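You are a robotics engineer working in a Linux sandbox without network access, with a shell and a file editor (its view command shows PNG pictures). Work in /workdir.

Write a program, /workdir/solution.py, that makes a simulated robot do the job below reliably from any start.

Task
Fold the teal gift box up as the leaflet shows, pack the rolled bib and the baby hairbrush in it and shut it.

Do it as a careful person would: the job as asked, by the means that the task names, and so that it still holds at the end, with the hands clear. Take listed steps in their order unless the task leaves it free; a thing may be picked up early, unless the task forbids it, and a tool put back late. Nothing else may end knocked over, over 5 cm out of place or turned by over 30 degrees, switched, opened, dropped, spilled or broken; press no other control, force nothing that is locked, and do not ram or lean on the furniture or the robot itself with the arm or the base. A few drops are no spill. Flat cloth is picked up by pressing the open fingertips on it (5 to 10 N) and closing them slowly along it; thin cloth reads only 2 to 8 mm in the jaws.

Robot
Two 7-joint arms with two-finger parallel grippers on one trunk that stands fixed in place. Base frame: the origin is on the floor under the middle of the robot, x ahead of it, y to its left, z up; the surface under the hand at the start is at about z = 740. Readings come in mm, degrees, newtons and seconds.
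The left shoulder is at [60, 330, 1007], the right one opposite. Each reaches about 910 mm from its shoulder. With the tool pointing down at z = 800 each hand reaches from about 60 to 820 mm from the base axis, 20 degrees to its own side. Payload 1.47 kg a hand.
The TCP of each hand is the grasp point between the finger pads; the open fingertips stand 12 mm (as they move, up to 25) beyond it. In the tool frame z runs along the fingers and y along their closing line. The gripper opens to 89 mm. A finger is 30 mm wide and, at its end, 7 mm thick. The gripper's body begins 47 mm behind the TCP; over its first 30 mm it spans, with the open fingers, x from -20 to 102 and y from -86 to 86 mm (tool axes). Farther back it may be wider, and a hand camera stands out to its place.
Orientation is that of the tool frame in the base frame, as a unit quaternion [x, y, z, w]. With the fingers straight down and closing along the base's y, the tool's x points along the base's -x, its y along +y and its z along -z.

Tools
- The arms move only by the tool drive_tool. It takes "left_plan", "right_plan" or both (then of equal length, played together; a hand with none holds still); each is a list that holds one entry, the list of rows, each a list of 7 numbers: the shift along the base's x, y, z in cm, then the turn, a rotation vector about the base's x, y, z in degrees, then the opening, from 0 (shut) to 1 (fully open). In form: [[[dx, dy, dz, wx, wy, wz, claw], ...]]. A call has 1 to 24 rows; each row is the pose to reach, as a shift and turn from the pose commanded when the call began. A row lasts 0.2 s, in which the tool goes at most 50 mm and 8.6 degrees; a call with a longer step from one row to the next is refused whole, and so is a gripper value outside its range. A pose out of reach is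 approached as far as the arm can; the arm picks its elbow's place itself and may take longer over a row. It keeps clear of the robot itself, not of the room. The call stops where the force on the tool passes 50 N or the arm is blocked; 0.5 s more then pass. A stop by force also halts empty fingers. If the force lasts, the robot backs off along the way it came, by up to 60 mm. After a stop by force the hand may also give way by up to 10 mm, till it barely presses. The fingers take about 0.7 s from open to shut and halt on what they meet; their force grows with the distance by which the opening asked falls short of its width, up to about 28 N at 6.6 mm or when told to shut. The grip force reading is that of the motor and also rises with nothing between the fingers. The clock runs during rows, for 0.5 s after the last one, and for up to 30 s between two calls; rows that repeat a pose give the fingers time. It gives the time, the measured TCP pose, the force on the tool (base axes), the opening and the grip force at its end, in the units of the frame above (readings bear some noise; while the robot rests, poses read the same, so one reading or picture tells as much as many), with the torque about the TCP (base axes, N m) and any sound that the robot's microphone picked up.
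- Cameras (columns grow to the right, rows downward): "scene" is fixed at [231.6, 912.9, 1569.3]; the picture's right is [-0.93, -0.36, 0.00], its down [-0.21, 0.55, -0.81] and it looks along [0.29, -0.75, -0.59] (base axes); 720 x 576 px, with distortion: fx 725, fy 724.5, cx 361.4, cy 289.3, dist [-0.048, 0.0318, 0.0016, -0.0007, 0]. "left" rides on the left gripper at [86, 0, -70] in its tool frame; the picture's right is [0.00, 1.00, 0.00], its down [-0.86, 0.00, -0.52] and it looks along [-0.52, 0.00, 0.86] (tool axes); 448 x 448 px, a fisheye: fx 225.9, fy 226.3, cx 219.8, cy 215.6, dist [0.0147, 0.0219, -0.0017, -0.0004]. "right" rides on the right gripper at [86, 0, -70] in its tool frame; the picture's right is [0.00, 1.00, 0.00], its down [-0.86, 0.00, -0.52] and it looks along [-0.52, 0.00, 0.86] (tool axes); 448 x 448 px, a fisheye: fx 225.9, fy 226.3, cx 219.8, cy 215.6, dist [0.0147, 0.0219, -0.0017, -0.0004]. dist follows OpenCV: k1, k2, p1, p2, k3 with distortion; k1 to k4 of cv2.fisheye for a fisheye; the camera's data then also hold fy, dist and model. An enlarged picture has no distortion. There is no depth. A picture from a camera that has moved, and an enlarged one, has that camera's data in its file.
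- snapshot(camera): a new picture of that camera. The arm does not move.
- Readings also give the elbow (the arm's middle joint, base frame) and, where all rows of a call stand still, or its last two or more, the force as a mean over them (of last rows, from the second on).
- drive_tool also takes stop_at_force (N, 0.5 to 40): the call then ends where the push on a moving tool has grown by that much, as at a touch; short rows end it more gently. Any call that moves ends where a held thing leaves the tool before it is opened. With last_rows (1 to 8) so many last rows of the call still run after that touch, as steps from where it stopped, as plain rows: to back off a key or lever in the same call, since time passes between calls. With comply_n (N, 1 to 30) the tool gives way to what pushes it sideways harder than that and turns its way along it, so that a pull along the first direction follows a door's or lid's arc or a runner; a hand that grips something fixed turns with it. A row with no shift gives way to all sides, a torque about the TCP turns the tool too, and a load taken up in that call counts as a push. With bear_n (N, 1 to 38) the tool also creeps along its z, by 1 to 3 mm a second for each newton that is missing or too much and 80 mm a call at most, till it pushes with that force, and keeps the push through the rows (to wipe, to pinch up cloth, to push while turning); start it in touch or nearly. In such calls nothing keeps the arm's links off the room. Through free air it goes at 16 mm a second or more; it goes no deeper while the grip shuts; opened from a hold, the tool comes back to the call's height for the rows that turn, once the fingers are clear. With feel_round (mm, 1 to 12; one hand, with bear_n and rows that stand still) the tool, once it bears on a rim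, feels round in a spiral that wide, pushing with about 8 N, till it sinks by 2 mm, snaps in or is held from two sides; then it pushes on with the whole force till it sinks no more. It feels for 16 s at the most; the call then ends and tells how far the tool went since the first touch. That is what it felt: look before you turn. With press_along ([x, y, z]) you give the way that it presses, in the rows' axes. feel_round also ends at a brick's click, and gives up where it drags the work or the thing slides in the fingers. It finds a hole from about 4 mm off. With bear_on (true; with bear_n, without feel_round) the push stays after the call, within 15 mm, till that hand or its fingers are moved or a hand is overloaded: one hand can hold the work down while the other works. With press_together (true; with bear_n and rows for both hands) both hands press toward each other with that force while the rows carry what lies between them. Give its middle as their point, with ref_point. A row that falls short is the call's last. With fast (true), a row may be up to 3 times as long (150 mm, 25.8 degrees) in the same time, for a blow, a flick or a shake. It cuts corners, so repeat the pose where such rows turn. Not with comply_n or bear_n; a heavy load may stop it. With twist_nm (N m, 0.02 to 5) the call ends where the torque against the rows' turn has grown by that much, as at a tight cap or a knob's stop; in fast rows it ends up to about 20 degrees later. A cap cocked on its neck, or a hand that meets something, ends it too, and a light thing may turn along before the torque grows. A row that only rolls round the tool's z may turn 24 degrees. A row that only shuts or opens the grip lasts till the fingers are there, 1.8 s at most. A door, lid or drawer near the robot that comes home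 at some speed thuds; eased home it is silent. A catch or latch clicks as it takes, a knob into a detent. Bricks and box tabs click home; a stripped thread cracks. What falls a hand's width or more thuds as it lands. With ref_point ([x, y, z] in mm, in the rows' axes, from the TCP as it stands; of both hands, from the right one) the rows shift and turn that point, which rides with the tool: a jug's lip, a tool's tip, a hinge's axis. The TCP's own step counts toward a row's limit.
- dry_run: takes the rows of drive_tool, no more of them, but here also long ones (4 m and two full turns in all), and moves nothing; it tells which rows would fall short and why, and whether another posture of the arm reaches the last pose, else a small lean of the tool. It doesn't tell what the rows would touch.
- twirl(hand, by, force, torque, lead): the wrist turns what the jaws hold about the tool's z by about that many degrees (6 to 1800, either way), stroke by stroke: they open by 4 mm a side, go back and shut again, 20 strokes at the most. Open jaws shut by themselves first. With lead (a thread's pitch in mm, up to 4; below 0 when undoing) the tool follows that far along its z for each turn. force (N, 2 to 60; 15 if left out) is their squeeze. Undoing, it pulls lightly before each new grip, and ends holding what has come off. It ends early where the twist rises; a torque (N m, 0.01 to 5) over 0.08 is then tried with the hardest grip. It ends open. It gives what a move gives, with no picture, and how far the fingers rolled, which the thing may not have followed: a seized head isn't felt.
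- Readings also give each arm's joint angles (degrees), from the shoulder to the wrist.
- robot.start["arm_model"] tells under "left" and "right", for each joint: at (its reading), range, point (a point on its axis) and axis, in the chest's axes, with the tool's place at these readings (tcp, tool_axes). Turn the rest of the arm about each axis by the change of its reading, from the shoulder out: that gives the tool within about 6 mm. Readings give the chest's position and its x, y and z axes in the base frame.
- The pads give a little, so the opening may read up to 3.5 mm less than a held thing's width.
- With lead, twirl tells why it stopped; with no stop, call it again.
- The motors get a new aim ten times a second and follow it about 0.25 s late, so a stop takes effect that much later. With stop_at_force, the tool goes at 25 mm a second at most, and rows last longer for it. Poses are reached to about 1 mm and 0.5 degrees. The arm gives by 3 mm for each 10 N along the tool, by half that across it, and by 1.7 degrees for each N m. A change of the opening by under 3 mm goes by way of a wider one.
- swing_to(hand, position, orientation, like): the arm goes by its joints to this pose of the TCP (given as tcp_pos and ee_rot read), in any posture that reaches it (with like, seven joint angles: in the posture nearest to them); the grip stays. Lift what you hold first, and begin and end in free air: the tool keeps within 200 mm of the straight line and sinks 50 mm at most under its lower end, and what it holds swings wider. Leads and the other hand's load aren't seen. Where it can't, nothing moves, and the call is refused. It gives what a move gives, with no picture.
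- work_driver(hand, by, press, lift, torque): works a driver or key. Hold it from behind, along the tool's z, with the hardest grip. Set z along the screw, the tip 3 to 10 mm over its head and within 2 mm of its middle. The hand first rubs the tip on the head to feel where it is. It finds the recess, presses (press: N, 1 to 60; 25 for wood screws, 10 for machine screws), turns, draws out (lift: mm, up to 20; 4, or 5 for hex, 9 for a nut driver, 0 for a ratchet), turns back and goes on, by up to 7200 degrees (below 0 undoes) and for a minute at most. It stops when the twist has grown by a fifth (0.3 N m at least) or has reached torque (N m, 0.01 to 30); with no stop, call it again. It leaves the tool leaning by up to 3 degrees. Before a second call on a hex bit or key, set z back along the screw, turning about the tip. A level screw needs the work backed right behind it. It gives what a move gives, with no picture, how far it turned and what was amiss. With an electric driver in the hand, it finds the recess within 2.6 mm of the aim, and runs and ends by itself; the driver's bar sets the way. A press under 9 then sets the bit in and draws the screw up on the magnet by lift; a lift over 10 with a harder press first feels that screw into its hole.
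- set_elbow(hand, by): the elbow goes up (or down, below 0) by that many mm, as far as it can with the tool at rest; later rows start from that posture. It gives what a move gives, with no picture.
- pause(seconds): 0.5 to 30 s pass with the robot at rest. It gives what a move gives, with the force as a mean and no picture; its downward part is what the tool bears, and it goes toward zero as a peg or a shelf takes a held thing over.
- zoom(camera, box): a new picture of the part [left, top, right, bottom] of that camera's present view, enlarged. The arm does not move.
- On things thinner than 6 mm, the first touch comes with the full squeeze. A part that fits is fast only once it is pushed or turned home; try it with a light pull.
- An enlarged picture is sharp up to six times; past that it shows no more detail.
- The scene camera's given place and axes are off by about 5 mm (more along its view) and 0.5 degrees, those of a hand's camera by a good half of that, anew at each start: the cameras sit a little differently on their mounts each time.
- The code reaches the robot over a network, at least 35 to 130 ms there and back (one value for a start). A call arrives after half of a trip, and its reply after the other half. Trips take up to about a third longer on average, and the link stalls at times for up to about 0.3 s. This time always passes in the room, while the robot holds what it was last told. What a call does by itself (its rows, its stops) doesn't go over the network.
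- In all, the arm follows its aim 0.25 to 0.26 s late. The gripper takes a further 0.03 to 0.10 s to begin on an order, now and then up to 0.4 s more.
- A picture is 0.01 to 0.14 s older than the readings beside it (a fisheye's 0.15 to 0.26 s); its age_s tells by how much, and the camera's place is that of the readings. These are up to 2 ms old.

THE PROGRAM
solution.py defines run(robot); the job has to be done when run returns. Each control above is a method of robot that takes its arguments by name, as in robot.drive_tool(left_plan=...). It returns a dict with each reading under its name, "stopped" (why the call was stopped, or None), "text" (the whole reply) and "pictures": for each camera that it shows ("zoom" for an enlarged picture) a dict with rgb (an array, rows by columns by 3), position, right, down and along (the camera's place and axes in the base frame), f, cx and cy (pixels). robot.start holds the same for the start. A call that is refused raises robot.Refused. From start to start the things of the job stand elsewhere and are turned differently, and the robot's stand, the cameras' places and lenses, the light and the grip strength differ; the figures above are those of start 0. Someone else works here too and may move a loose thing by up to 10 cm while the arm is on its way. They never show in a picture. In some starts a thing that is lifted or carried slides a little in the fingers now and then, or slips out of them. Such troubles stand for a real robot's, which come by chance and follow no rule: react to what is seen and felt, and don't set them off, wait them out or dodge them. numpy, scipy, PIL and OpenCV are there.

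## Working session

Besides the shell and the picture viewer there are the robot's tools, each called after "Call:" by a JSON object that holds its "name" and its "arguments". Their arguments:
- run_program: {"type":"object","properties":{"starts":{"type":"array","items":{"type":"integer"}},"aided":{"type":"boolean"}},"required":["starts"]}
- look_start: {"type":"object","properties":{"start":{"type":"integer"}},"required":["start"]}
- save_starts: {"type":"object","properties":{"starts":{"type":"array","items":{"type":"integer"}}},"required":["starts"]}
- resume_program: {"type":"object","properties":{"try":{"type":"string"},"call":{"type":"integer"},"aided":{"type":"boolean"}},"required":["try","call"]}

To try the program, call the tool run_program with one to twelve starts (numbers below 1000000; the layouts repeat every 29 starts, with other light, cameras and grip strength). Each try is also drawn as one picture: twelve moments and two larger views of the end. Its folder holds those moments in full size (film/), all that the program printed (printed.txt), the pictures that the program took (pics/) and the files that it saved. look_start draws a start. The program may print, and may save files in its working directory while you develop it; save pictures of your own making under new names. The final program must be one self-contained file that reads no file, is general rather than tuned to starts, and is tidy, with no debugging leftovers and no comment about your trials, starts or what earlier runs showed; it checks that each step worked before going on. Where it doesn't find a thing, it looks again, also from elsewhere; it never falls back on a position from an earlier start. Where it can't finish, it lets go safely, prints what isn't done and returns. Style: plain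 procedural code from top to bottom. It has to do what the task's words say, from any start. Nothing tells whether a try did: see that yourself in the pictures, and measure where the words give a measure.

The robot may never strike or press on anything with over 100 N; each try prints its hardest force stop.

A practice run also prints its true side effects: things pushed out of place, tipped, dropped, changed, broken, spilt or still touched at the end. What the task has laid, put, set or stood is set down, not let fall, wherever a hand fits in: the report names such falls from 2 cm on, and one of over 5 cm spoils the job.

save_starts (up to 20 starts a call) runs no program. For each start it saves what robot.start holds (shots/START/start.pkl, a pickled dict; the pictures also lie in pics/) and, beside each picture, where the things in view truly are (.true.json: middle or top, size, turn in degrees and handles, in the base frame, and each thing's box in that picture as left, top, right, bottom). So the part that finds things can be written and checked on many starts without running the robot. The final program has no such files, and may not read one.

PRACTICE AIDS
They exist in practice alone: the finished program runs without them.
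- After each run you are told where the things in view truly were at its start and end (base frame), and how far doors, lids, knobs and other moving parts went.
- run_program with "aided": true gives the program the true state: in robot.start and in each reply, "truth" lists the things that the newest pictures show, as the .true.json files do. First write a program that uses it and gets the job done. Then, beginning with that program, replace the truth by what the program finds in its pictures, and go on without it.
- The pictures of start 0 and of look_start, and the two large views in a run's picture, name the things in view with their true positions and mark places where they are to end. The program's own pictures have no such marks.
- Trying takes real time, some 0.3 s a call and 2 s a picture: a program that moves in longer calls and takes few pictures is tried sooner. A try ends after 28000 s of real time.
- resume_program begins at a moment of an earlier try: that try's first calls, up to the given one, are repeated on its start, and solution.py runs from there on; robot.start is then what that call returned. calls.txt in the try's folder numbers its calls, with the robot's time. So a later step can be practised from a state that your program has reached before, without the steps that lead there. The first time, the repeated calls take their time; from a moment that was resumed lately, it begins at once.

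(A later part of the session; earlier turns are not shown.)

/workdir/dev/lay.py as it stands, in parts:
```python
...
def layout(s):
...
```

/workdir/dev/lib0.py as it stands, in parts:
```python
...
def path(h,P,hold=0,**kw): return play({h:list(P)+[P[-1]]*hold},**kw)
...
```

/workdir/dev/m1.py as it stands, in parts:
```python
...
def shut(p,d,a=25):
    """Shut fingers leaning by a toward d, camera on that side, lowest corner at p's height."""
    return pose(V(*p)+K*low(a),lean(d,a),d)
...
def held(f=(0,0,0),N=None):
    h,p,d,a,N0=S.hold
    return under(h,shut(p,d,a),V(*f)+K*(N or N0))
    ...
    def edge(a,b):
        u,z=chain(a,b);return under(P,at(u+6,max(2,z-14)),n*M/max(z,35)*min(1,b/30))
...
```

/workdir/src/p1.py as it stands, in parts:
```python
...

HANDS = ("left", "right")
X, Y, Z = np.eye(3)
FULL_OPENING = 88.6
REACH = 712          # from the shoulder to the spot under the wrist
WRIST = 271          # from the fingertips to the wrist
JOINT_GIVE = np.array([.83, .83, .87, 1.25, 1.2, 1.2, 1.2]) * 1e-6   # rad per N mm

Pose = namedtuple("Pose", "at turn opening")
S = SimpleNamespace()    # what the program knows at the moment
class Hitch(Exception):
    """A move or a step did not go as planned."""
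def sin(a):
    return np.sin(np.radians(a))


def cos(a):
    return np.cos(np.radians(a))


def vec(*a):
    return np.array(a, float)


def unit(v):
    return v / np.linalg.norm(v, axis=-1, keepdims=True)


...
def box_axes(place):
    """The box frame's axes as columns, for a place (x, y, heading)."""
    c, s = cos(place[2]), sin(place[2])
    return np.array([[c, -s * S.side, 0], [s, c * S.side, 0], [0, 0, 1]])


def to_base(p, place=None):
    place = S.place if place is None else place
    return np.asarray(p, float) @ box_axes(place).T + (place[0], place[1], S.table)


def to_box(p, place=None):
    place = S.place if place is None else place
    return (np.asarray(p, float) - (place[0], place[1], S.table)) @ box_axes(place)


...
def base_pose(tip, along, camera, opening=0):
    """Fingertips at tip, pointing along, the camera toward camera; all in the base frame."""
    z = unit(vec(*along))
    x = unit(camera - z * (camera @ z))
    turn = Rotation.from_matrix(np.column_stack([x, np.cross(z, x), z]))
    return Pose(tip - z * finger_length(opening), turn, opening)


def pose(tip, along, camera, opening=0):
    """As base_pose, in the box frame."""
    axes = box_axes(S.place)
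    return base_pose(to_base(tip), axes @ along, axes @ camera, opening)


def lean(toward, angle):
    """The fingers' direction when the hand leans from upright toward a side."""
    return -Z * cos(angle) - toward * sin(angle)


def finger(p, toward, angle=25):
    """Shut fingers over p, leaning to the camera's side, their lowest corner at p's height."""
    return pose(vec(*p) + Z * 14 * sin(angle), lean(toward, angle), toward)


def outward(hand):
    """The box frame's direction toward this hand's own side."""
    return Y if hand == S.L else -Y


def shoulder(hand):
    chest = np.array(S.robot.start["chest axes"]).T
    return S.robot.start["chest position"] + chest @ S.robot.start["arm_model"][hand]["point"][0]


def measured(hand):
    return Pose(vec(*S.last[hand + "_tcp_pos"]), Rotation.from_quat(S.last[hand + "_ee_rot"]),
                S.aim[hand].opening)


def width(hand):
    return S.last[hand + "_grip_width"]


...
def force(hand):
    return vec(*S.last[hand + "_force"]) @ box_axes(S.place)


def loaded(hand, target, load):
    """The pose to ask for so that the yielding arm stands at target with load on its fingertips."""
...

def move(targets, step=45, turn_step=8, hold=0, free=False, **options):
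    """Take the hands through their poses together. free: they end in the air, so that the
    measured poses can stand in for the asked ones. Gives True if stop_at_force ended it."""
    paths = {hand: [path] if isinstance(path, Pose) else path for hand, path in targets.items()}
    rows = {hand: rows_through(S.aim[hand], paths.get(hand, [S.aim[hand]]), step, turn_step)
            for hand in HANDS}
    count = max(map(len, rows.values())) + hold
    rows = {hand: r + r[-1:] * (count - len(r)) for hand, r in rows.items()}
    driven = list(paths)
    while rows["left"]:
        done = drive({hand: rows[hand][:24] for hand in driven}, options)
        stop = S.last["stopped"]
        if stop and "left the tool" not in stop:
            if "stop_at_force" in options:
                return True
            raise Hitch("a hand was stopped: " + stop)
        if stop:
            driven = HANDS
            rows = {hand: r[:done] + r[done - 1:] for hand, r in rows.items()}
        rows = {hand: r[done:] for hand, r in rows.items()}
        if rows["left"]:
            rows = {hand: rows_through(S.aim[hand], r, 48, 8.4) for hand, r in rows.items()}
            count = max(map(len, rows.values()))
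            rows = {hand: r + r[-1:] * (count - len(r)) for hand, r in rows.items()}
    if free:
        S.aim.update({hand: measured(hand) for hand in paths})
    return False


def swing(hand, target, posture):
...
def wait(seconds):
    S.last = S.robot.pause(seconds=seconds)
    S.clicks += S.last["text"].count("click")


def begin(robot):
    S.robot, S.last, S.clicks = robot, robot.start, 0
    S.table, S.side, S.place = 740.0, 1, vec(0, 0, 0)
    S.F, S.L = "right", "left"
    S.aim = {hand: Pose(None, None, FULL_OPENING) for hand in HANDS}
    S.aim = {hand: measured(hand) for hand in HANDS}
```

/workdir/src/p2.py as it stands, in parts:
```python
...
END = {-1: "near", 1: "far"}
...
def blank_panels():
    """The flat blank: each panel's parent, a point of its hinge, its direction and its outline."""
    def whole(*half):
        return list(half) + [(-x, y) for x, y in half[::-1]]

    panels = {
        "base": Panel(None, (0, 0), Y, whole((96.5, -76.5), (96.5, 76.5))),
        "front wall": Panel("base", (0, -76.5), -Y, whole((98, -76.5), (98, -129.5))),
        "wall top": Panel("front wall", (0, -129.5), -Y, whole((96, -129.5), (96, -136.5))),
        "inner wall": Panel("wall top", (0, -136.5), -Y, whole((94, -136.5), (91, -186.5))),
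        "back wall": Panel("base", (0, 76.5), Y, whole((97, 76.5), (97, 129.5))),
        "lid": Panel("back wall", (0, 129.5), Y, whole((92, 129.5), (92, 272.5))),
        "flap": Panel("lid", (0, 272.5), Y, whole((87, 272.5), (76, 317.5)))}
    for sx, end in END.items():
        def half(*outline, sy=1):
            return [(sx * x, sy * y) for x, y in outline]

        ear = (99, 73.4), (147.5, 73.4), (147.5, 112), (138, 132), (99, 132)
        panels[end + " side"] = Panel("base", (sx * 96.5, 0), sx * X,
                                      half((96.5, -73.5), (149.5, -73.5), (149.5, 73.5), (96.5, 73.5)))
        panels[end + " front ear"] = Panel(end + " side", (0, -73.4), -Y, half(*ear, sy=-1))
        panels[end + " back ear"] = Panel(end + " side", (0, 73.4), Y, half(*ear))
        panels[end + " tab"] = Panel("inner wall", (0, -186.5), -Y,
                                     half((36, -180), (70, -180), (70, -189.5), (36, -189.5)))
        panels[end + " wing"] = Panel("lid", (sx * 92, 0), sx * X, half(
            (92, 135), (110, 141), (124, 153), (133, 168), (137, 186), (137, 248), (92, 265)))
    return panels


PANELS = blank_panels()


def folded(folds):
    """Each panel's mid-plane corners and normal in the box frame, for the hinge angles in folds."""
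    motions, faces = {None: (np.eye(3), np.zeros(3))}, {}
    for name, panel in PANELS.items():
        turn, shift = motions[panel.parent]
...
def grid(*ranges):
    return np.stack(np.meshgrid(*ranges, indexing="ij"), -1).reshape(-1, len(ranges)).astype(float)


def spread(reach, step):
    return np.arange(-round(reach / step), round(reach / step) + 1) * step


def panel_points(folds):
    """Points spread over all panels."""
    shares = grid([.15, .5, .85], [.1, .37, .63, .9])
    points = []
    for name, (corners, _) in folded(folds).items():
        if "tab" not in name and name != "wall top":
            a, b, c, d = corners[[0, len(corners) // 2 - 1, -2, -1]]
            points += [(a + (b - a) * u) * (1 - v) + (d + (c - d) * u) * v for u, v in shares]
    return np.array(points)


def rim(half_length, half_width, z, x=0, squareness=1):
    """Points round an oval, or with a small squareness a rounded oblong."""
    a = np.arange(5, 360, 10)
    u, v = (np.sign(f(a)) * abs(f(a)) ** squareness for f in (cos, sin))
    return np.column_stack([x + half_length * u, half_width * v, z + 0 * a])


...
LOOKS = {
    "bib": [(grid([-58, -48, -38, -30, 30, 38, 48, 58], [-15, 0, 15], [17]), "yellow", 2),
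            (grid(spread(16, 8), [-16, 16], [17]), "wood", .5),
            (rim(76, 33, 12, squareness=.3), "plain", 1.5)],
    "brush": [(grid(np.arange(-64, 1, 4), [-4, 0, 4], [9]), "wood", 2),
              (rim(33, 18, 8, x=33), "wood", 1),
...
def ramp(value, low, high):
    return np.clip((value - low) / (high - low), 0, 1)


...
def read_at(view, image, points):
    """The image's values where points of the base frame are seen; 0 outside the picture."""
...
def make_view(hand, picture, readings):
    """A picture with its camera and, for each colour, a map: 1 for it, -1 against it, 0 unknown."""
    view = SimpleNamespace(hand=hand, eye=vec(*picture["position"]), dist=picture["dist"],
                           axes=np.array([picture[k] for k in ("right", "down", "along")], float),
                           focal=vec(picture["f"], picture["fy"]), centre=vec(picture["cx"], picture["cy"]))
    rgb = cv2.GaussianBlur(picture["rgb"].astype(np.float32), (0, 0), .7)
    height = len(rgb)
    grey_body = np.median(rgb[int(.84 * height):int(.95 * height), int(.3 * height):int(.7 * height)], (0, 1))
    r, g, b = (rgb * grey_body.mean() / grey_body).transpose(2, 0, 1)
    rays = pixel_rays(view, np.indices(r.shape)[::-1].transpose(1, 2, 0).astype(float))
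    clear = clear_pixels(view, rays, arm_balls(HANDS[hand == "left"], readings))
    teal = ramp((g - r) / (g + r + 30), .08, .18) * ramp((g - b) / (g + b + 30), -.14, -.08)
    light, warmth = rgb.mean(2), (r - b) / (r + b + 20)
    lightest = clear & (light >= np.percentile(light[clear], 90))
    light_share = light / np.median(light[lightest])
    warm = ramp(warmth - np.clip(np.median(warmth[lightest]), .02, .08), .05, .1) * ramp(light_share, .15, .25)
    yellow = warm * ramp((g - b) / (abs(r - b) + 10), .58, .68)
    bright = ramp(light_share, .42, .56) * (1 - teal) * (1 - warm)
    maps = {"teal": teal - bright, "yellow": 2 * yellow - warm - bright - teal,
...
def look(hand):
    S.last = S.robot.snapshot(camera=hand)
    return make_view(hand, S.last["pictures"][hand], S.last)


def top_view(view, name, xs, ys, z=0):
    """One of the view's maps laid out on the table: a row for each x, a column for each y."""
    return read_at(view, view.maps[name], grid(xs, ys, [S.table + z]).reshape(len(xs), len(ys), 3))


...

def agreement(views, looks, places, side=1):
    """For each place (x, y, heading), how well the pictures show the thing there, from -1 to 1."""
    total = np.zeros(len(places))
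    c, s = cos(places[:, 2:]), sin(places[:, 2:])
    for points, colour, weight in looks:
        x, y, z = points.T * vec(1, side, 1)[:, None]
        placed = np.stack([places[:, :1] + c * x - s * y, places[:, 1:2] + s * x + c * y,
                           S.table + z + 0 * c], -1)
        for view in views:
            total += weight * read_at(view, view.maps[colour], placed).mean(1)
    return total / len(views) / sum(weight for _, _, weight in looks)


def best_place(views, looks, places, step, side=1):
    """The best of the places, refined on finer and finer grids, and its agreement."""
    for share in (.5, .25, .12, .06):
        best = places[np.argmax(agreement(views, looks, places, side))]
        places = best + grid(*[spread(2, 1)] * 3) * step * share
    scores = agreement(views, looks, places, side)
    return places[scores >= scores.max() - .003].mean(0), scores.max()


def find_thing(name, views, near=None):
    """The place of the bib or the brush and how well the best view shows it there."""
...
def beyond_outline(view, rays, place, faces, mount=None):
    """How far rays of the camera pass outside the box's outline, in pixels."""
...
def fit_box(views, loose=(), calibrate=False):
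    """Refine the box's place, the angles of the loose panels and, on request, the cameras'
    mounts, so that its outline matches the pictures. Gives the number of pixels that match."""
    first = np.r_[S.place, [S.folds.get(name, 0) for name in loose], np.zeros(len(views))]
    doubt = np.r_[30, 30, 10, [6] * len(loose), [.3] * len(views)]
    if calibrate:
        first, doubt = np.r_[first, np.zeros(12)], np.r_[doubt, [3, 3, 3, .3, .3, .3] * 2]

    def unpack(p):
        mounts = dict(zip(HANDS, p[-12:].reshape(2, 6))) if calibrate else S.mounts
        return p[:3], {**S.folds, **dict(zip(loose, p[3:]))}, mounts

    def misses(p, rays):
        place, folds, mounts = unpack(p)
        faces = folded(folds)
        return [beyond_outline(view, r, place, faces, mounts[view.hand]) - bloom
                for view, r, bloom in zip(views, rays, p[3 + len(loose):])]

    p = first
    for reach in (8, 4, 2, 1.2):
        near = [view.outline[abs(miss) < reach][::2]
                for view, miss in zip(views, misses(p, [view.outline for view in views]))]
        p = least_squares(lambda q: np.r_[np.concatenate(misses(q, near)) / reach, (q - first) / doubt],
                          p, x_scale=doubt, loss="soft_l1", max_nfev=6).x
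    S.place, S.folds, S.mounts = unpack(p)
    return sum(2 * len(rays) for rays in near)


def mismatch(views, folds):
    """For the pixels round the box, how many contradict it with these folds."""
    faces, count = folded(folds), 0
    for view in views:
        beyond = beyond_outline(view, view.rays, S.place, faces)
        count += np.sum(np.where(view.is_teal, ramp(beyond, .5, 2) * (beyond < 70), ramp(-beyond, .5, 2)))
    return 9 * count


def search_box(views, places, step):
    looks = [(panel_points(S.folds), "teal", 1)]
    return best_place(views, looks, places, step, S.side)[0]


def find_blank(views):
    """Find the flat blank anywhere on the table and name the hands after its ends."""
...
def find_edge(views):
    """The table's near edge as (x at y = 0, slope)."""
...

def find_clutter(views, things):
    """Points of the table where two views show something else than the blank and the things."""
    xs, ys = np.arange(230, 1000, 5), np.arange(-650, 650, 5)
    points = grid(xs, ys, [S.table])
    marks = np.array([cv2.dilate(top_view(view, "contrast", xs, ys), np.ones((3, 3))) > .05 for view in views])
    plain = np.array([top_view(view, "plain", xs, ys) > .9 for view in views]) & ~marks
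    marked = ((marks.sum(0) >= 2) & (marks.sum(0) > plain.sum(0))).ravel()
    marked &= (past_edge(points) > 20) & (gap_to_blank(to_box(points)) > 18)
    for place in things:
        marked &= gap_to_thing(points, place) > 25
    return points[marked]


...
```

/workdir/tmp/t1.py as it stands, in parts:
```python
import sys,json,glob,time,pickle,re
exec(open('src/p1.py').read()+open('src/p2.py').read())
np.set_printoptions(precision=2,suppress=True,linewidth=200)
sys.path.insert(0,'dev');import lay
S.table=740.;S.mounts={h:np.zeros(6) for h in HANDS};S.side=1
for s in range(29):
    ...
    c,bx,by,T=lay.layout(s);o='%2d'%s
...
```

View /workdir/tmp/a.png

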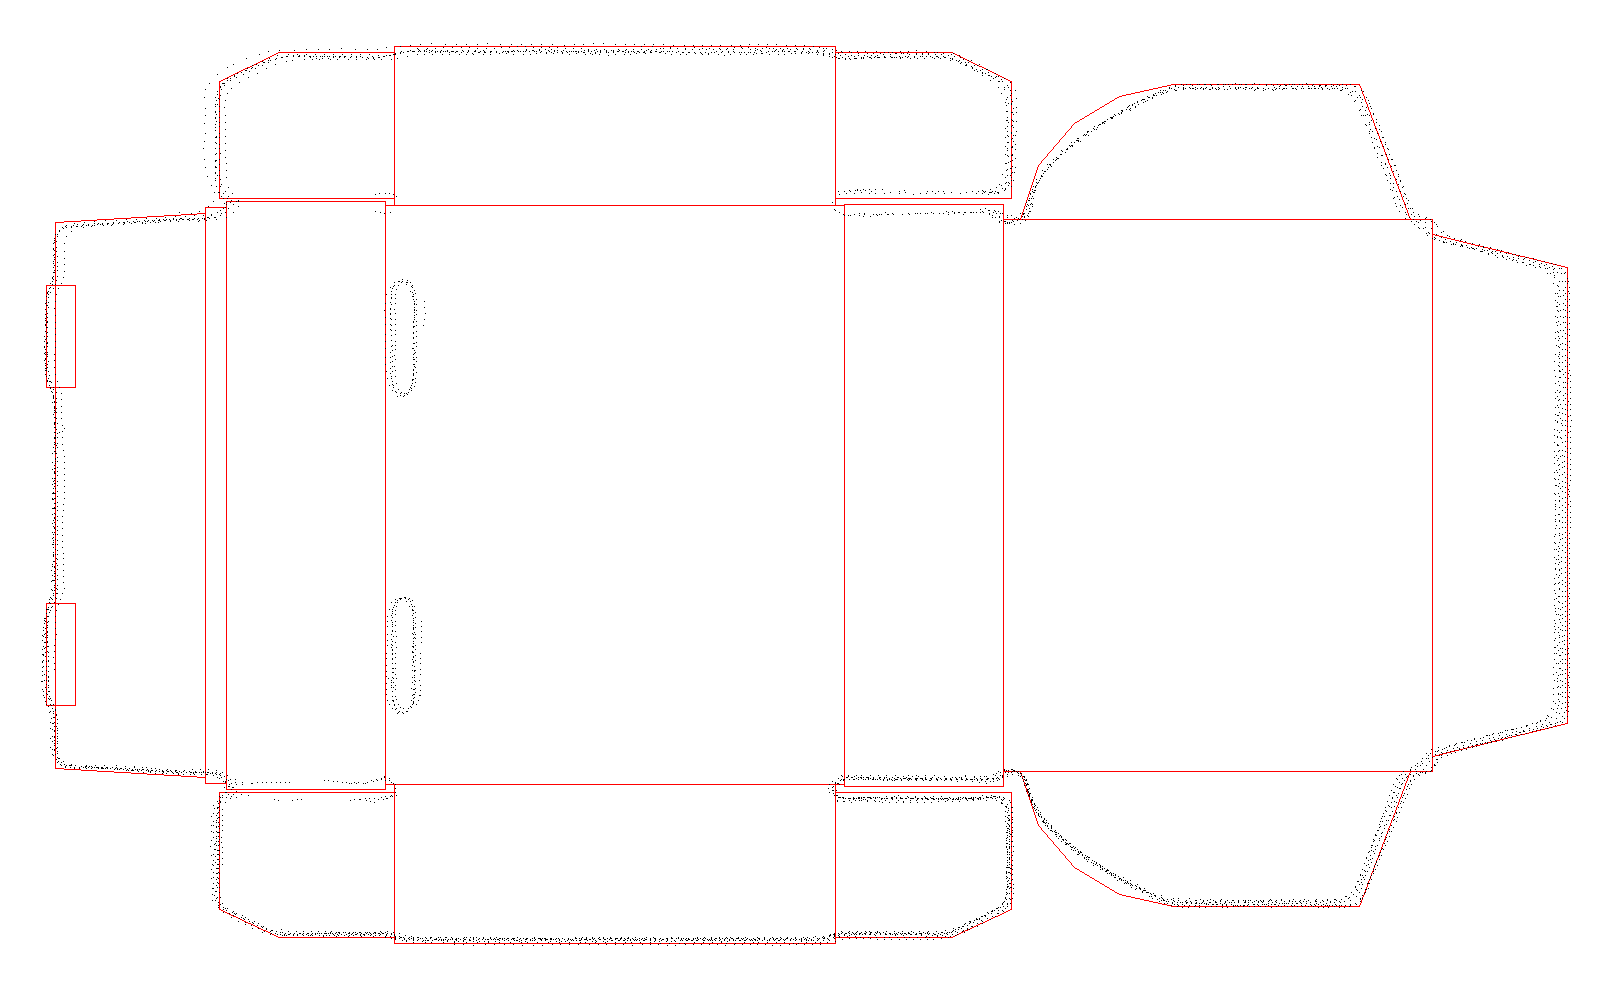

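```bash
cd /workdir; python3 - <<'E'
s=open('src/p2.py').read()
s=s.replace("(92, 135), (110, 141), (124, 153), (133, 168), (137, 186), (137, 248), (92, 265)","(92, 135), (108, 141), (120, 154), (131, 171), (137, 187), (137, 249), (92, 265)")
s=s.replace("(138, 132), (99, 132)","(138, 133), (99, 133)")
s=s.replace("np.zeros(len(views))]","[-.5] * len(views)]")
open('src/p2.py','w').write(s)
E
python3 tmp/t4.py 2>/dev/null | grep -v png | cut -c1-260; for r in 040 041 042 043 044; do echo == $r; sed -n '/^def run/,$p' runs/${r}_start0/solution.py; done; cat runs/041_start0/log.txt | cut -c1-170 | tail -32; cat runs/042_start0/log.txt | cut -c1-170 | tail -12
```

```text
2 1 [-1.54  0.05 -0.12] [-0.34 -1.05  0.14] 2900 [880, 700, 559, 1143] 2207.0 {'left': array([-0.58,  1.59, -2.98,  0.04, -0.4 , -0.03]), 'right': array([ 2.34, -1.35, -2.3 ,  0.39, -0.28, -0.1 ])} [379.   0.] 0.3 1.1 0.9
[(array([549.55, 214.95, 169.1 ]), np.float64(1.0)), (array([ 478.49, -463.87,  214.33]), np.float64(0.8582789599895477))]
3 -1 [-0.53 -1.69 -0.27] [-0.43 -0.29  0.07] 3172 [872, 911, 999, 938] 3630.0 {'left': array([ 1.95,  0.31, -6.58,  0.02, -0.09,  0.03]), 'right': array([ 1.24,  2.3 , -3.18, -0.05, -0.05,  0.28])} [380.    -0.01] 0.2 1.1 1.0
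[(array([493.14, 311.05, 208.46]), np.float64(0.9660488069057465)), (array([ 581.08, -346.63,  178.2 ]), np.float64(0.8703660269578298))]
5 1 [nan nan nan] [nan nan nan] 1838 [286, 201, 666, 888] 644.0 {'left': array([ 1.85,  2.52, -2.67,  0.23,  0.33,  0.12]), 'right': array([-2.55,  1.03, -4.51,  0.39,  0.02,  0.32])} [480.   0.] 0.2 1.1 1.0
[(array([868.  , 257.3 , 217.98]), np.float64(0.41070916317403316)), (array([ 719.08, -504.71,  187.08]), np.float64(0.7471378296613693))]
7 1 [ 1.28  1.07 -0.17] [-0.31  0.5  -0.39] 2638 [803, 872, 769, 825] 3371.0 {'left': array([ 0.02,  2.9 , -2.63, -0.03, -0.06, -0.04]), 'right': array([ 6.58,  2.1 , -7.38,  0.08,  0.05, -0.01])} [331.     0.01] 0.2 1.1 0.6
[(array([555.79, 324.9 , 174.54]), np.float64(1.0)), (array([ 685.72, -207.64,   61.44]), np.float64(0.9033401757478714))]
== 040
def run(robot):
    init(robot);F,L=S.F,S.L
    press(L,(0,35,3),Y)
    front()
== 041
def run(robot):
    init(robot);F,L=S.F,S.L
    S.cmd[F][2]=0
    go({F:pose((0,-120,100),-K,X)})
    nudge(F,1);go({F:pose((0,-120,95),-K,X)});nudge(F,-1)
    pinch()
== 042
def run(robot):
    init(robot);F,L=S.F,S.L
    rehold(L,Y,35);st('start')
    go({L:held()},step=4,hold=2);st('held')
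    y=tip(F)[1]
    go({F:pose((0,y,10),-K,X,30)},hold=3);st('open')
    go({F:pose((0,y,5.5),-K,X,30)},hold=1);st('low')
    go({F:pose((0,y,5),-K,X,0)},hold=5);st('shut');look()
    for f in (5,10,15,20,25,30):
        go({F:under(F,pose((0,-78+S.last[F+'_grip_width']/2,5),-K,X,0),Y*f),L:held(-Y*f*.6)},step=2,hold=3);st('pull%d'%f)
        if S.last[F+'_grip_width']<11: break
    look()
    go({F:pose((0,-73,5),-K,X,0),L:held()},hold=2);st('relax')
    go({F:off(S.cmd[F],(0,0,2),45)},hold=2);st('open');go({F:pose((0,-73,90),-K,X,40)});sync(F);st('free');look()
== 043
def run(robot):
    init(robot);F,L=S.F,S.L
    rehold(L,Y,35);unhold()
    go({L:pose((0,340,110),-K,Y),F:shut((0,-60,110),-Y)})
    press(F,(0,200,3),-Y,22)
    overfold(L,(0,272.5,0),Y,45,200,Y,160,a=0,wait=3);snap(220,(0,150,30))
    overfold(L,(92,215,0),X,45,150,Y,160,wait=3)
    overfold(L,(-92,215,0),-X,45,150,Y,160,wait=3);snap(220,(0,150,30))
== 044
def run(robot):
    init(robot);F,L=S.F,S.L
    rehold(L,Y,35);unhold();frame()
    go({L:pose((0,340,110),-K,Y),F:shut((0,-60,110),-Y)})
    press(F,(0,200,3),-Y,22)
    overfold(L,(0,272.5,0),Y,45,200,Y,168,a=0,wait=5)
    overfold(L,(92,215,0),X,45,150,Y,160,wait=3)
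    overfold(L,(-92,215,0),-X,45,150,Y,160,wait=3)
    unhold();frame()
    go({F:[shut((0,-60,110),-Y),brace(0,100),brace(0,59)]});go({F:brace()},step=5);st('braced')
    haul()
    go({L:[shut((0,250,230),Y),shut((0,300,170),Y),shut((0,300,50),Y)]});st('behind')
    for ph in ([-70,-60,-50,-40],[-30,-20,-10,0],[10,20,30],[40,50],[60,66],[70,74],[78,82],[86,90]):
        go({L:[lidpush(p) for p in ph]},step=15,hold=1);st('push%d'%ph[-1])
        if ph[-1]>60: look()
    go({L:lidpush(90,deep=5)},step=3,hold=2);st('press');look()
    go({F:[brace(0),brace(0,120)]});st('unbraced')
    go({L:[lidpush(p) for p in (90,85,80,70,60)]},step=8);st('release');pause(3);st('later');snap()
nudge t185|F 112.5 -50.4 38.4 F 1 0 1|L 0.3 34.6 8.9 F 1 1 23|box 0 0 1 y-3 t0 iw=9 lbe=80 lfe=78 ls=81 rbe=80 rfe=81 rs=91 wt=87
nudged t186|F 133.7 -50.6 89.7 F -1 0 -1|L 0.3 34.6 8.9 F 0 -0 22|box 0 0 1 y-3 t0 iw=9 lbe=80 lfe=78 ls=81 rbe=80 rfe=81 rs=83 wt=87
nudge t191|F -111.4 -49.0 38.8 F -0 -1 0|L 0.3 34.6 8.9 F -0 -0 22|box 0 0 1 y-3 t0 iw=9 lbe=80 lfe=78 ls=92 rbe=80 rfe=81 rs=83 wt=87
nudged t193|F -133.5 -48.5 91.2 F -1 1 -0|L 0.3 34.5 8.9 F 0 1 22|box 0 0 1 y-3 t0 iw=9 lbe=80 lfe=78 ls=85 rbe=80 rfe=81 rs=83 wt=87
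grip t197|F 0.2 -131.0 33.4 F -0 0 1 w3.2 g25|L 0.2 34.5 8.9 F 1 0 23|box 0 0 1 y-3 t0 iw=8 lbe=80 lfe=78 ls=85 rbe=80 rfe=81 rs=83 wt=82
40 t199|F -0.4 -109.0 64.4 F 1 -3 -3 w3.2 g24|L 0.1 34.3 8.9 F 1 1 23|box 0 -1 2 y-3 t0 fw=37 iw=6 lbe=80 lfe=78 ls=84 rbe=80 rfe=81 rs=83 wt=68
behind t203|F -0.2 -96.9 15.5 F 2 0 1 w88.4 g0|L 0.1 34.4 8.9 F -1 1 22|box 0 -1 1 y-3 t0 fw=10 iw=7 lbe=80 lfe=78 ls=83 rbe=80 rfe=81 rs=83 wt=80
62 t206|F 0.8 -60.6 61.4 F 0 -3 -1 w88.9 g2|L 0.1 34.5 8.9 F 0 0 23|box 0 0 1 y-3 t0 fw=61 iw=8 lbe=80 lfe=82 ls=80 rbe=80 rfe=83 rs=81 wt=82
74 t208|F 0.9 -53.0 64.3 F -0 -5 1 w88.9 g2|L 0.1 34.5 8.9 F 1 2 23|box 0 0 1 y-3 t0 fw=72 iw=8 lbe=80 lfe=90 ls=80 rbe=80 rfe=88 rs=81 wt=78
over t209|F 0.4 -64.7 55.1 F 2 -2 2 w48.5 g2|L 0.1 34.5 8.9 F -1 -0 23|box 0 0 1 y-3 t0 fw=79 iw=11 lbe=80 lfe=95 ls=83 rbe=80 rfe=93 rs=83 wt=76
   ! stopped in row 3 (right hand): the held thing left the tool; the commanded pose is now the measured one
down t211|F 0.4 -65.2 50.7 F 1 -1 -1 w46.2 g1|L 0.6 35.5 9.6 F -0 2 1|box 1 3 2 y-3 t1 fw=72 iw=10 lbe=80 lfe=88 ls=88 rbe=80 rfe=88 rs=88 wt=90
down t213|F 0.9 -62.3 44.9 F -3 -1 12 w45.1 g3|L -0.1 34.7 9.1 F -1 0 2|box 1 4 1 y-3 t0 fw=75 iw=20 lbe=80 lfe=89 ls=90 rbe=80 rfe=89 rs=90 wt=88
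down t214|F 1.4 -61.1 42.2 F -5 -2 19 w44.4 g8|L 0.1 34.9 9.2 F 1 0 1|box 2 4 1 y-3 t0 fw=77 iw=43 lbe=80 lfe=90 ls=90 rbe=80 rfe=90 rs=90 wt=73
   ! stopped in row 4 (right hand): the held thing left the tool; the commanded pose is now the measured one
down t215|F 2.1 -60.7 34.3 F 2 1 1 w37.0 g1|L -0.1 34.5 9.2 F 0 0 1|box 2 2 1 y-3 t0 fw=86 iw=44 lbe=79 lfe=89 ls=90 rbe=79 rfe=89 rs=90 wt=83
down t219|F -1.0 -65.9 12.9 F 0 0 -1 w28.9 g1|L 0.0 34.4 9.5 F -0 -0 0|box 1 -2 2 y-3 t0 fw=89 iw=59 lbe=79 lfe=90 ls=90 rbe=79 rfe=90 rs=90 wt=96
down t220|F -1.2 -67.9 12.1 F 0 2 2 w24.3 g13|L -0.1 34.3 9.4 F -1 -1 1|box 1 -2 1 y-3 t0 fw=89 iw=65 lbe=79 lfe=90 ls=90 rbe=79 rfe=90 rs=90 wt=96
down t221|F -0.8 -69.9 12.4 F -0 2 7 w23.0 g23|L -0.1 34.5 9.4 F 1 -0 0|box 1 -3 1 y-3 t0 fw=89 iw=72 lbe=79 lfe=90 ls=90 rbe=79 rfe=90 rs=90 wt=90
shut t222|F 0.5 -72.9 12.2 F 0 1 4 w21.2 g25|L -0.0 34.5 9.3 F 0 -0 1|box 2 -5 1 y-3 t0 fw=89 iw=78 lbe=79 lfe=90 ls=90 rbe=79 rfe=90 rs=90 wt=86
open t224|F -0.6 -73.4 11.8 F 0 -0 -0 w45.4 g0|L -0.1 34.4 9.4 F -1 -0 -0|box 2 -6 1 y-3 t0 fw=89 iw=78 lbe=79 lfe=90 ls=90 rbe=79 rfe=90 rs=90 wt=86
free t225|F -1.2 -74.0 90.6 F 0 -0 0 w40.5 g0|L -0.1 34.4 9.4 F 1 -0 0|box 2 -6 1 y-3 t0 fw=51 iw=37 lbe=79 lfe=85 ls=87 rbe=79 rfe=85 rs=87 wt=76
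start t222|F -1.7 -68.1 12.0 F 2 -0 4 w21.3 g24|L -2.3 39.3 9.6 F 0 -0 1|box 0 0 1 y-3 t0 fw=89 iw=78 lbe=79 lfe=90 ls=90 rbe=79 rfe=90 rs=90 wt=86
held t225|F -2.1 -68.6 12.1 F 3 -0 5 w20.6 g23|L -2.5 39.5 8.8 F -2 1 34|box 0 -1 1 y-3 t0 fw=89 iw=80 lbe=79 lfe=90 ls=90 rbe=79 rfe=90 rs=90 wt=85
open t226|F -1.7 -68.8 8.7 F -0 0 1 w29.2 g0|L -2.5 39.5 8.8 F -2 3 36|box 0 -1 1 y-3 t0 fw=89 iw=80 lbe=79 lfe=90 ls=90 rbe=79 rfe=90 rs=90 wt=85
low t227|F -1.2 -69.5 4.4 F -1 0 -0 w29.2 g0|L -2.5 39.5 8.8 F -3 1 35|box 0 -1 1 y-3 t0 fw=89 iw=80 lbe=79 lfe=90 ls=90 rbe=79 rfe=90 rs=90 wt=85
shut t229|F -0.8 -73.9 3.9 F -1 -6 2 w9.2 g28|L -2.5 39.6 8.8 F -2 1 35|box 0 0 1 y-3 t0 fw=90 iw=108 lbe=79 lfe=90 ls=88 rbe=79 rfe=90 rs=88 wt=72
pull5 t232|F -0.8 -73.8 3.9 F 0 4 0 w9.2 g28|L -2.4 39.6 9.0 F -1 -2 34|box 0 0 1 y-3 t0 fw=90 iw=107 lbe=79 lfe=90 ls=88 rbe=79 rfe=90 rs=88 wt=73
relax t233|F -0.8 -73.9 3.8 F -0 -1 4 w9.2 g28|L -2.3 39.6 8.9 F 1 -0 33|box 0 0 1 y-3 t0 fw=90 iw=106 lbe=79 lfe=90 ls=88 rbe=79 rfe=90 rs=88 wt=75
   ! heard: click, click
open t234|F -1.0 -73.7 7.0 F -1 -0 0 w45.7 g0|L -2.4 39.6 8.9 F 0 -0 34|box 0 0 1 y-3 t0 fw=90 iw=97 lbe=79 lfe=90 ls=89 rbe=79 rfe=90 rs=89 wt=82
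free t236|F -0.2 -73.2 87.9 F -1 0 -0 w40.5 g0|L -2.4 39.6 8.9 F -0 1 34|box 0 0 1 y-3 t0 fw=90 iw=97 lbe=79 lfe=90 ls=89 rbe=79 rfe=90 rs=89 wt=82
```

```bash
cd /workdir; python3 - <<'E'
s=open('src/p2.py').read()
a=s.index('def agreement');b=s.index('def best_place')
s=s[:a]+'''def placed(points, places, side):
    """Points of a thing's own frame in the base frame, a row for each place (x, y, heading)."""
    c, s = cos(places[:, 2:]), sin(places[:, 2:])
    x, y, z = np.transpose(points) * vec(1, side, 1)[:, None]
    return np.stack([places[:, :1] + c * x - s * y, places[:, 1:2] + s * x + c * y, S.table + z + 0 * c], -1)


def agreement(views, looks, places, side=1):
    """For each place, how well the pictures show the thing there, from -1 to 1."""
    total = 0
    for points, colour, weight in looks:
        points = placed(points, places, side)
        total += weight * sum(read_at(view, view.maps[colour], points).mean(1) for view in views)
    return total / len(views) / sum(weight for _, _, weight in looks)


'''+s[b:]
a=s.index('def panel_points');b=s.index('def rim(')
s=s[:a]+'''def panel_points(folds):
    """Points spread evenly over all panels."""
    points = []
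    for corners, _ in folded(folds).values():
        a, b, c, d = corners[[0, len(corners) // 2 - 1, -2, -1]]
        counts = np.round(np.linalg.norm([b - a, d - a], axis=1) / 22)
        shares = grid(*[(np.arange(n) + .5) / n for n in counts])
        points += [(a + (b - a) * u) * (1 - v) + (d + (c - d) * u) * v for u, v in shares]
    return np.array(points)


'''+s[b:]
a=s.index('def mismatch');b=s.index('def search_box')
s=s[:a]+'''def mismatch(view, folds):
    """The shares, of the box's area in the picture, of light pixels in it and teal ones beside it."""
    beyond = beyond_outline(view, view.rays, S.place, folded(folds))
    area = max(np.sum(beyond < 0), 100)
    return (np.sum(ramp(-beyond[~view.is_teal], 1, 3)) / area,
            np.sum(ramp(beyond[view.is_teal], 0, 2) * (beyond[view.is_teal] < 70)) / area)


def box_fits(views):
    return all(mismatch(view, S.folds)[0] < .035 for view in views)


def see_box(views, *moved):
    """Update the box's place and the angles of the moved panels."""
    loose = [name for name, angle in S.folds.items() if angle and "ear" not in name.split()
             and name not in ("wall top", "inner wall")]
    for lost in (False, True):
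        if lost:
            nearby = grid(spread(140, 20), spread(140, 20), spread(40, 10))
            S.place = search_box(views, S.place + nearby, vec(20, 20, 10))
        for name in moved:
            S.folds[name] = min(range(0, 111, 5), key=lambda angle: abs(angle - S.folds.get(name, 0)) / 5e4
                                + sum(sum(mismatch(view, {**S.folds, name: angle})) for view in views))
        if fit_box(views, sorted({*loose, *moved})) > 120 and box_fits(views):
            return
    raise Hitch("the box does not look as it should")


'''+s[b:]
a=s.index('def find_clutter');
s=s[:a]+'''def find_clutter(views):
    """Points of the table where two views show something else than the blank and the things."""
    xs, ys = np.arange(230, 1000, 5), np.arange(-650, 650, 5)
    points = grid(xs, ys, [S.table])
    marks = np.array([cv2.dilate(top_view(view, "contrast", xs, ys), np.ones((3, 3))) > .05 for view in views])
    plain = np.array([top_view(view, "plain", xs, ys) > .9 for view in views]) & ~marks
    marked = (marks.sum(0) >= 2) & (marks.sum(0) > plain.sum(0))
    marked |= np.all([np.maximum(top_view(view, "beige", xs, ys), top_view(view, "teal", xs, ys)) < .3
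                      for view in views], 0)
    marked = cv2.morphologyEx(marked.astype(np.uint8), cv2.MORPH_OPEN, np.ones((2, 2))) > 0
    marked[1::2] = marked[:, 1::2] = False
    points = points[marked.ravel()]
    keep = (past_edge(points) > 20) & (gap(points, S.place[None], BLANK_AREA)[0] > 20)
    for place in S.things.values():
        keep &= gap(points, place[None], THING_AREA)[0] > 25
    return points[keep]


def past_edge(points):
    """How far points of the base frame lie beyond the table's near edge."""
    return points[..., 0] - S.edge[0] - S.edge[1] * points[..., 1]


def gap(points, places, area):
    """How far the points lie outside an area of oblongs, a row for each place of that area."""
    c, s = cos(places[:, 2:]), sin(places[:, 2:])
    dx, dy = points[:, 0] - places[:, :1], points[:, 1] - places[:, 1:2]
    x, y = abs(c * dx + s * dy), (c * dy - s * dx) * S.side
    return np.min([np.maximum(x - half, np.maximum(low - y, y - high)) for half, low, high in area], 0)
'''
s=s.replace('''PANELS = blank_panels()
''','''PANELS = blank_panels()

# Areas on the table as oblongs: (half length along x, lowest y, highest y).
BLANK_AREA = [(150, -133, 133), (137, 0, 260), (96, -190, 318)]
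WORK_AREA = BLANK_AREA + [(186, -30, 30), (172, 190, 240), (28, -216, 348)]
THING_AREA = [(68, -23, 23)]
''')
open('src/p2.py','w').write(s)

s=open('src/p1.py').read()
s=s.replace('''def move(targets, step=45, turn_step=8, hold=0, free=False, **options):''','''def move(targets, step=45, turn_step=8, hold=0, free=False, **options):''')
s=s.replace('''        if stop and "left the tool" not in stop:
            if "stop_at_force" in options:
                return True
''','''        if stop and "left the tool" not in stop and "stop_at_force" in options:
            return True
        if stop and ("left the tool" not in stop or S.held):
''')
s=s.replace('''    S.F, S.L = "right", "left"
''','''    S.F, S.L = "right", "left"
    S.pin, S.held, S.folds, S.things = None, None, {}, {}
    S.mounts = {hand: np.zeros(6) for hand in HANDS}
''')
s=s.replace('''def shoulder(hand):''','''def other(hand):
    return HANDS[hand == "left"]


def shoulder(hand):''').replace('''def vec(*a):''','''def tan(a):
    return np.tan(np.radians(a))


def vec(*a):''')
s=s.replace('''def measured(hand):''','''def reach_short(hand, wrists):
    """By how much the spots under the wrist lie out of the arm's reach."""
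    return np.linalg.norm((wrists - shoulder(hand))[..., :2], axis=-1) - REACH


def measured(hand):''')
s=s.replace('''def lean(toward, angle):''','''def lifted(target, height):
    return target._replace(at=target.at + Z * height)


def lean(toward, angle):''')
s=s.replace('''HANDS = ("left", "right")
''','''HANDS = ("left", "right")
SIDEWAYS = {"left": 1, "right": -1}
''')
open('src/p1.py','w').write(s)
E
sed -i 's/arm_balls(HANDS\[hand == "left"\], readings)/arm_balls(other(hand), readings)/' src/p2.py
cat > src/p3.py <<'E'


# ---------------------------------------------------------------- looking over the table

def travel(targets):
    """Go to poses in the air; a wide turn of the wrist goes by way of the camera facing ahead."""
    paths = {}
    for hand, target in targets.items():
        paths[hand] = [target]
        if (target.turn * S.aim[hand].turn.inv()).magnitude() > np.radians(120):
            ahead = base_pose(Z, -Z, X, target.opening)
            paths[hand].insert(0, ahead._replace(at=(target.at + S.aim[hand].at) / 2))
    move(paths, hold=1, free=True)


def note_things(views):
    for name in LOOKS:
        place, score = find_thing(name, views)
        if score > SURE:
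            S.things[name] = place


def search_table(name):
    """Look for a thing from several places all over the table."""
    for x, y, tilt in ((520, 130, 0), (470, 420, 0), (740, 450, 25), (740, 200, 25)):
        travel({hand: base_pose(vec(x, y * SIDEWAYS[hand], S.table + 240), lean(-X, tilt), X)
                for hand in HANDS})
        place, score = find_thing(name, [look(hand) for hand in HANDS])
        if score > SURE:
            S.things[name] = place
            return
    raise Hitch(f"the {name} is nowhere to be seen")


def survey():
    """Find everything. Seeing the blank from opposite sides also shows how the cameras sit."""
    move({hand: S.aim[hand]._replace(at=vec(460, 250 * SIDEWAYS[hand], S.table + 290), opening=0)
          for hand in HANDS}, free=True)
    views = []
    for x, toward, tilt, roll in ((540, -X, 22, -160), (560, X, 0, 15)):
        for hand in HANDS:
            swing(hand, base_pose(vec(x, 210 * SIDEWAYS[hand], S.table + 260), lean(toward, tilt), toward),
                  [15, 15, 0, 100, 0, 80, roll])
        wait(.5)
        views += [look(hand) for hand in HANDS]
    find_blank(views)
    fit_box(views, calibrate=True)
    if fit_box(views, calibrate=True) < 800 or not box_fits(views):
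        S.mounts = {hand: np.zeros(6) for hand in HANDS}
        raise Hitch("the flat blank was not seen clearly")
    S.edge = find_edge(views)
    note_things(views)
    for name in LOOKS:
        if name not in S.things:
            search_table(name)
    S.clutter = find_clutter(views)


def overview(*moved):
    """Look at the whole box with both hands."""
    x, y, _ = to_base((0, 65, 0))
    travel({hand: base_pose(vec(np.clip(x, 430, 560), y + 130 * sy, S.table + 240), lean(Y * sy, 12), Y * sy)
            for hand, sy in SIDEWAYS.items()})
    views = [look(hand) for hand in HANDS]
    see_box(views, *moved)
    return views


# ---------------------------------------------------------------- carrying the bib and the brush

def grasp_pose(name, hand, place):
    """The open hand round a thing, and by how much it has to lean to reach there."""
    offset, thickness = GRIPS[name]
    axis = vec(cos(place[2]), sin(place[2]), 0)
    spot = vec(*place[:2], S.table) + axis * offset
    axis *= np.sign(axis @ (spot - shoulder(hand)))
    leans = grid(np.arange(0, 46, 3), spread(24, 3))
    for ahead, aside in sorted(leans, key=lambda a: a[0] + 2.5 * abs(a[1])):
        along = unit(-Z + axis * tan(ahead) + np.cross(Z, axis) * tan(aside))
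        if reach_short(hand, spot - along * WRIST) < 0:
            tip = spot + Z * (1.5 + 15 * sin(ahead) + (thickness / 2 + 7) * abs(sin(aside)))
            return base_pose(tip, along, axis, thickness)._replace(opening=thickness + 24), ahead + abs(aside)
    raise Hitch(f"the {name} lies out of reach")


def nearer_hand(place):
    return min(HANDS, key=lambda hand: reach_short(hand, vec(*place[:2], 0)))


def hover_over(name):
    """Bring the nearer hand over a thing and look till it is right above it."""
    for _ in range(5):
        hand = nearer_hand(S.things[name])
        aside = SIDEWAYS[other(hand)]
        y = aside * max(300, aside * S.things[name][1] + 320)
        travel({other(hand): base_pose(vec(500, y, S.table + 240), lean(Y * aside, 12), Y * aside)})
        travel({hand: lifted(grasp_pose(name, hand, S.things[name])[0], HOVER)})
        place, score = find_thing(name, [look(hand)], S.things[name])
        if score < SURE:
            search_table(name)
            continue
        off, S.things[name] = np.linalg.norm(place[:2] - S.things[name][:2]), place
        if off < 15:
            return hand
    raise Hitch(f"the {name} could not be made out")


def pick(name):
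    """Take hold of a thing where it lies; gives the hand."""
    hand = hover_over(name)
    for _ in range(3):
        grasp = grasp_pose(name, hand, S.things[name])[0]
        travel({hand: lifted(grasp, 70)})
        place, score = find_thing(name, [look(hand)], S.things[name])
        if score < .6:
            raise Hitch(f"the {name} is no longer under the hand")
        off, S.things[name] = np.linalg.norm(place[:2] - S.things[name][:2]), place
        if off < 8:
            break
    floor = 3 * (gap(vec(*place)[None], S.place[None], BLANK_AREA)[0, 0] < 0)
    grasp = lifted(grasp_pose(name, hand, place)[0], floor)
    if move({hand: [lifted(grasp, 60), grasp]}, step=15, stop_at_force=8):
        if measured(hand).at[2] > grasp.at[2] + 5:
            raise Hitch(f"a finger met something beside the {name}")
    move({hand: S.aim[hand]._replace(opening=0)}, hold=3)
    if not .55 < width(hand) / GRIPS[name][1] < 1.35:
        move({hand: grasp}, hold=2)
        raise Hitch(f"the {name} is not between the fingers")
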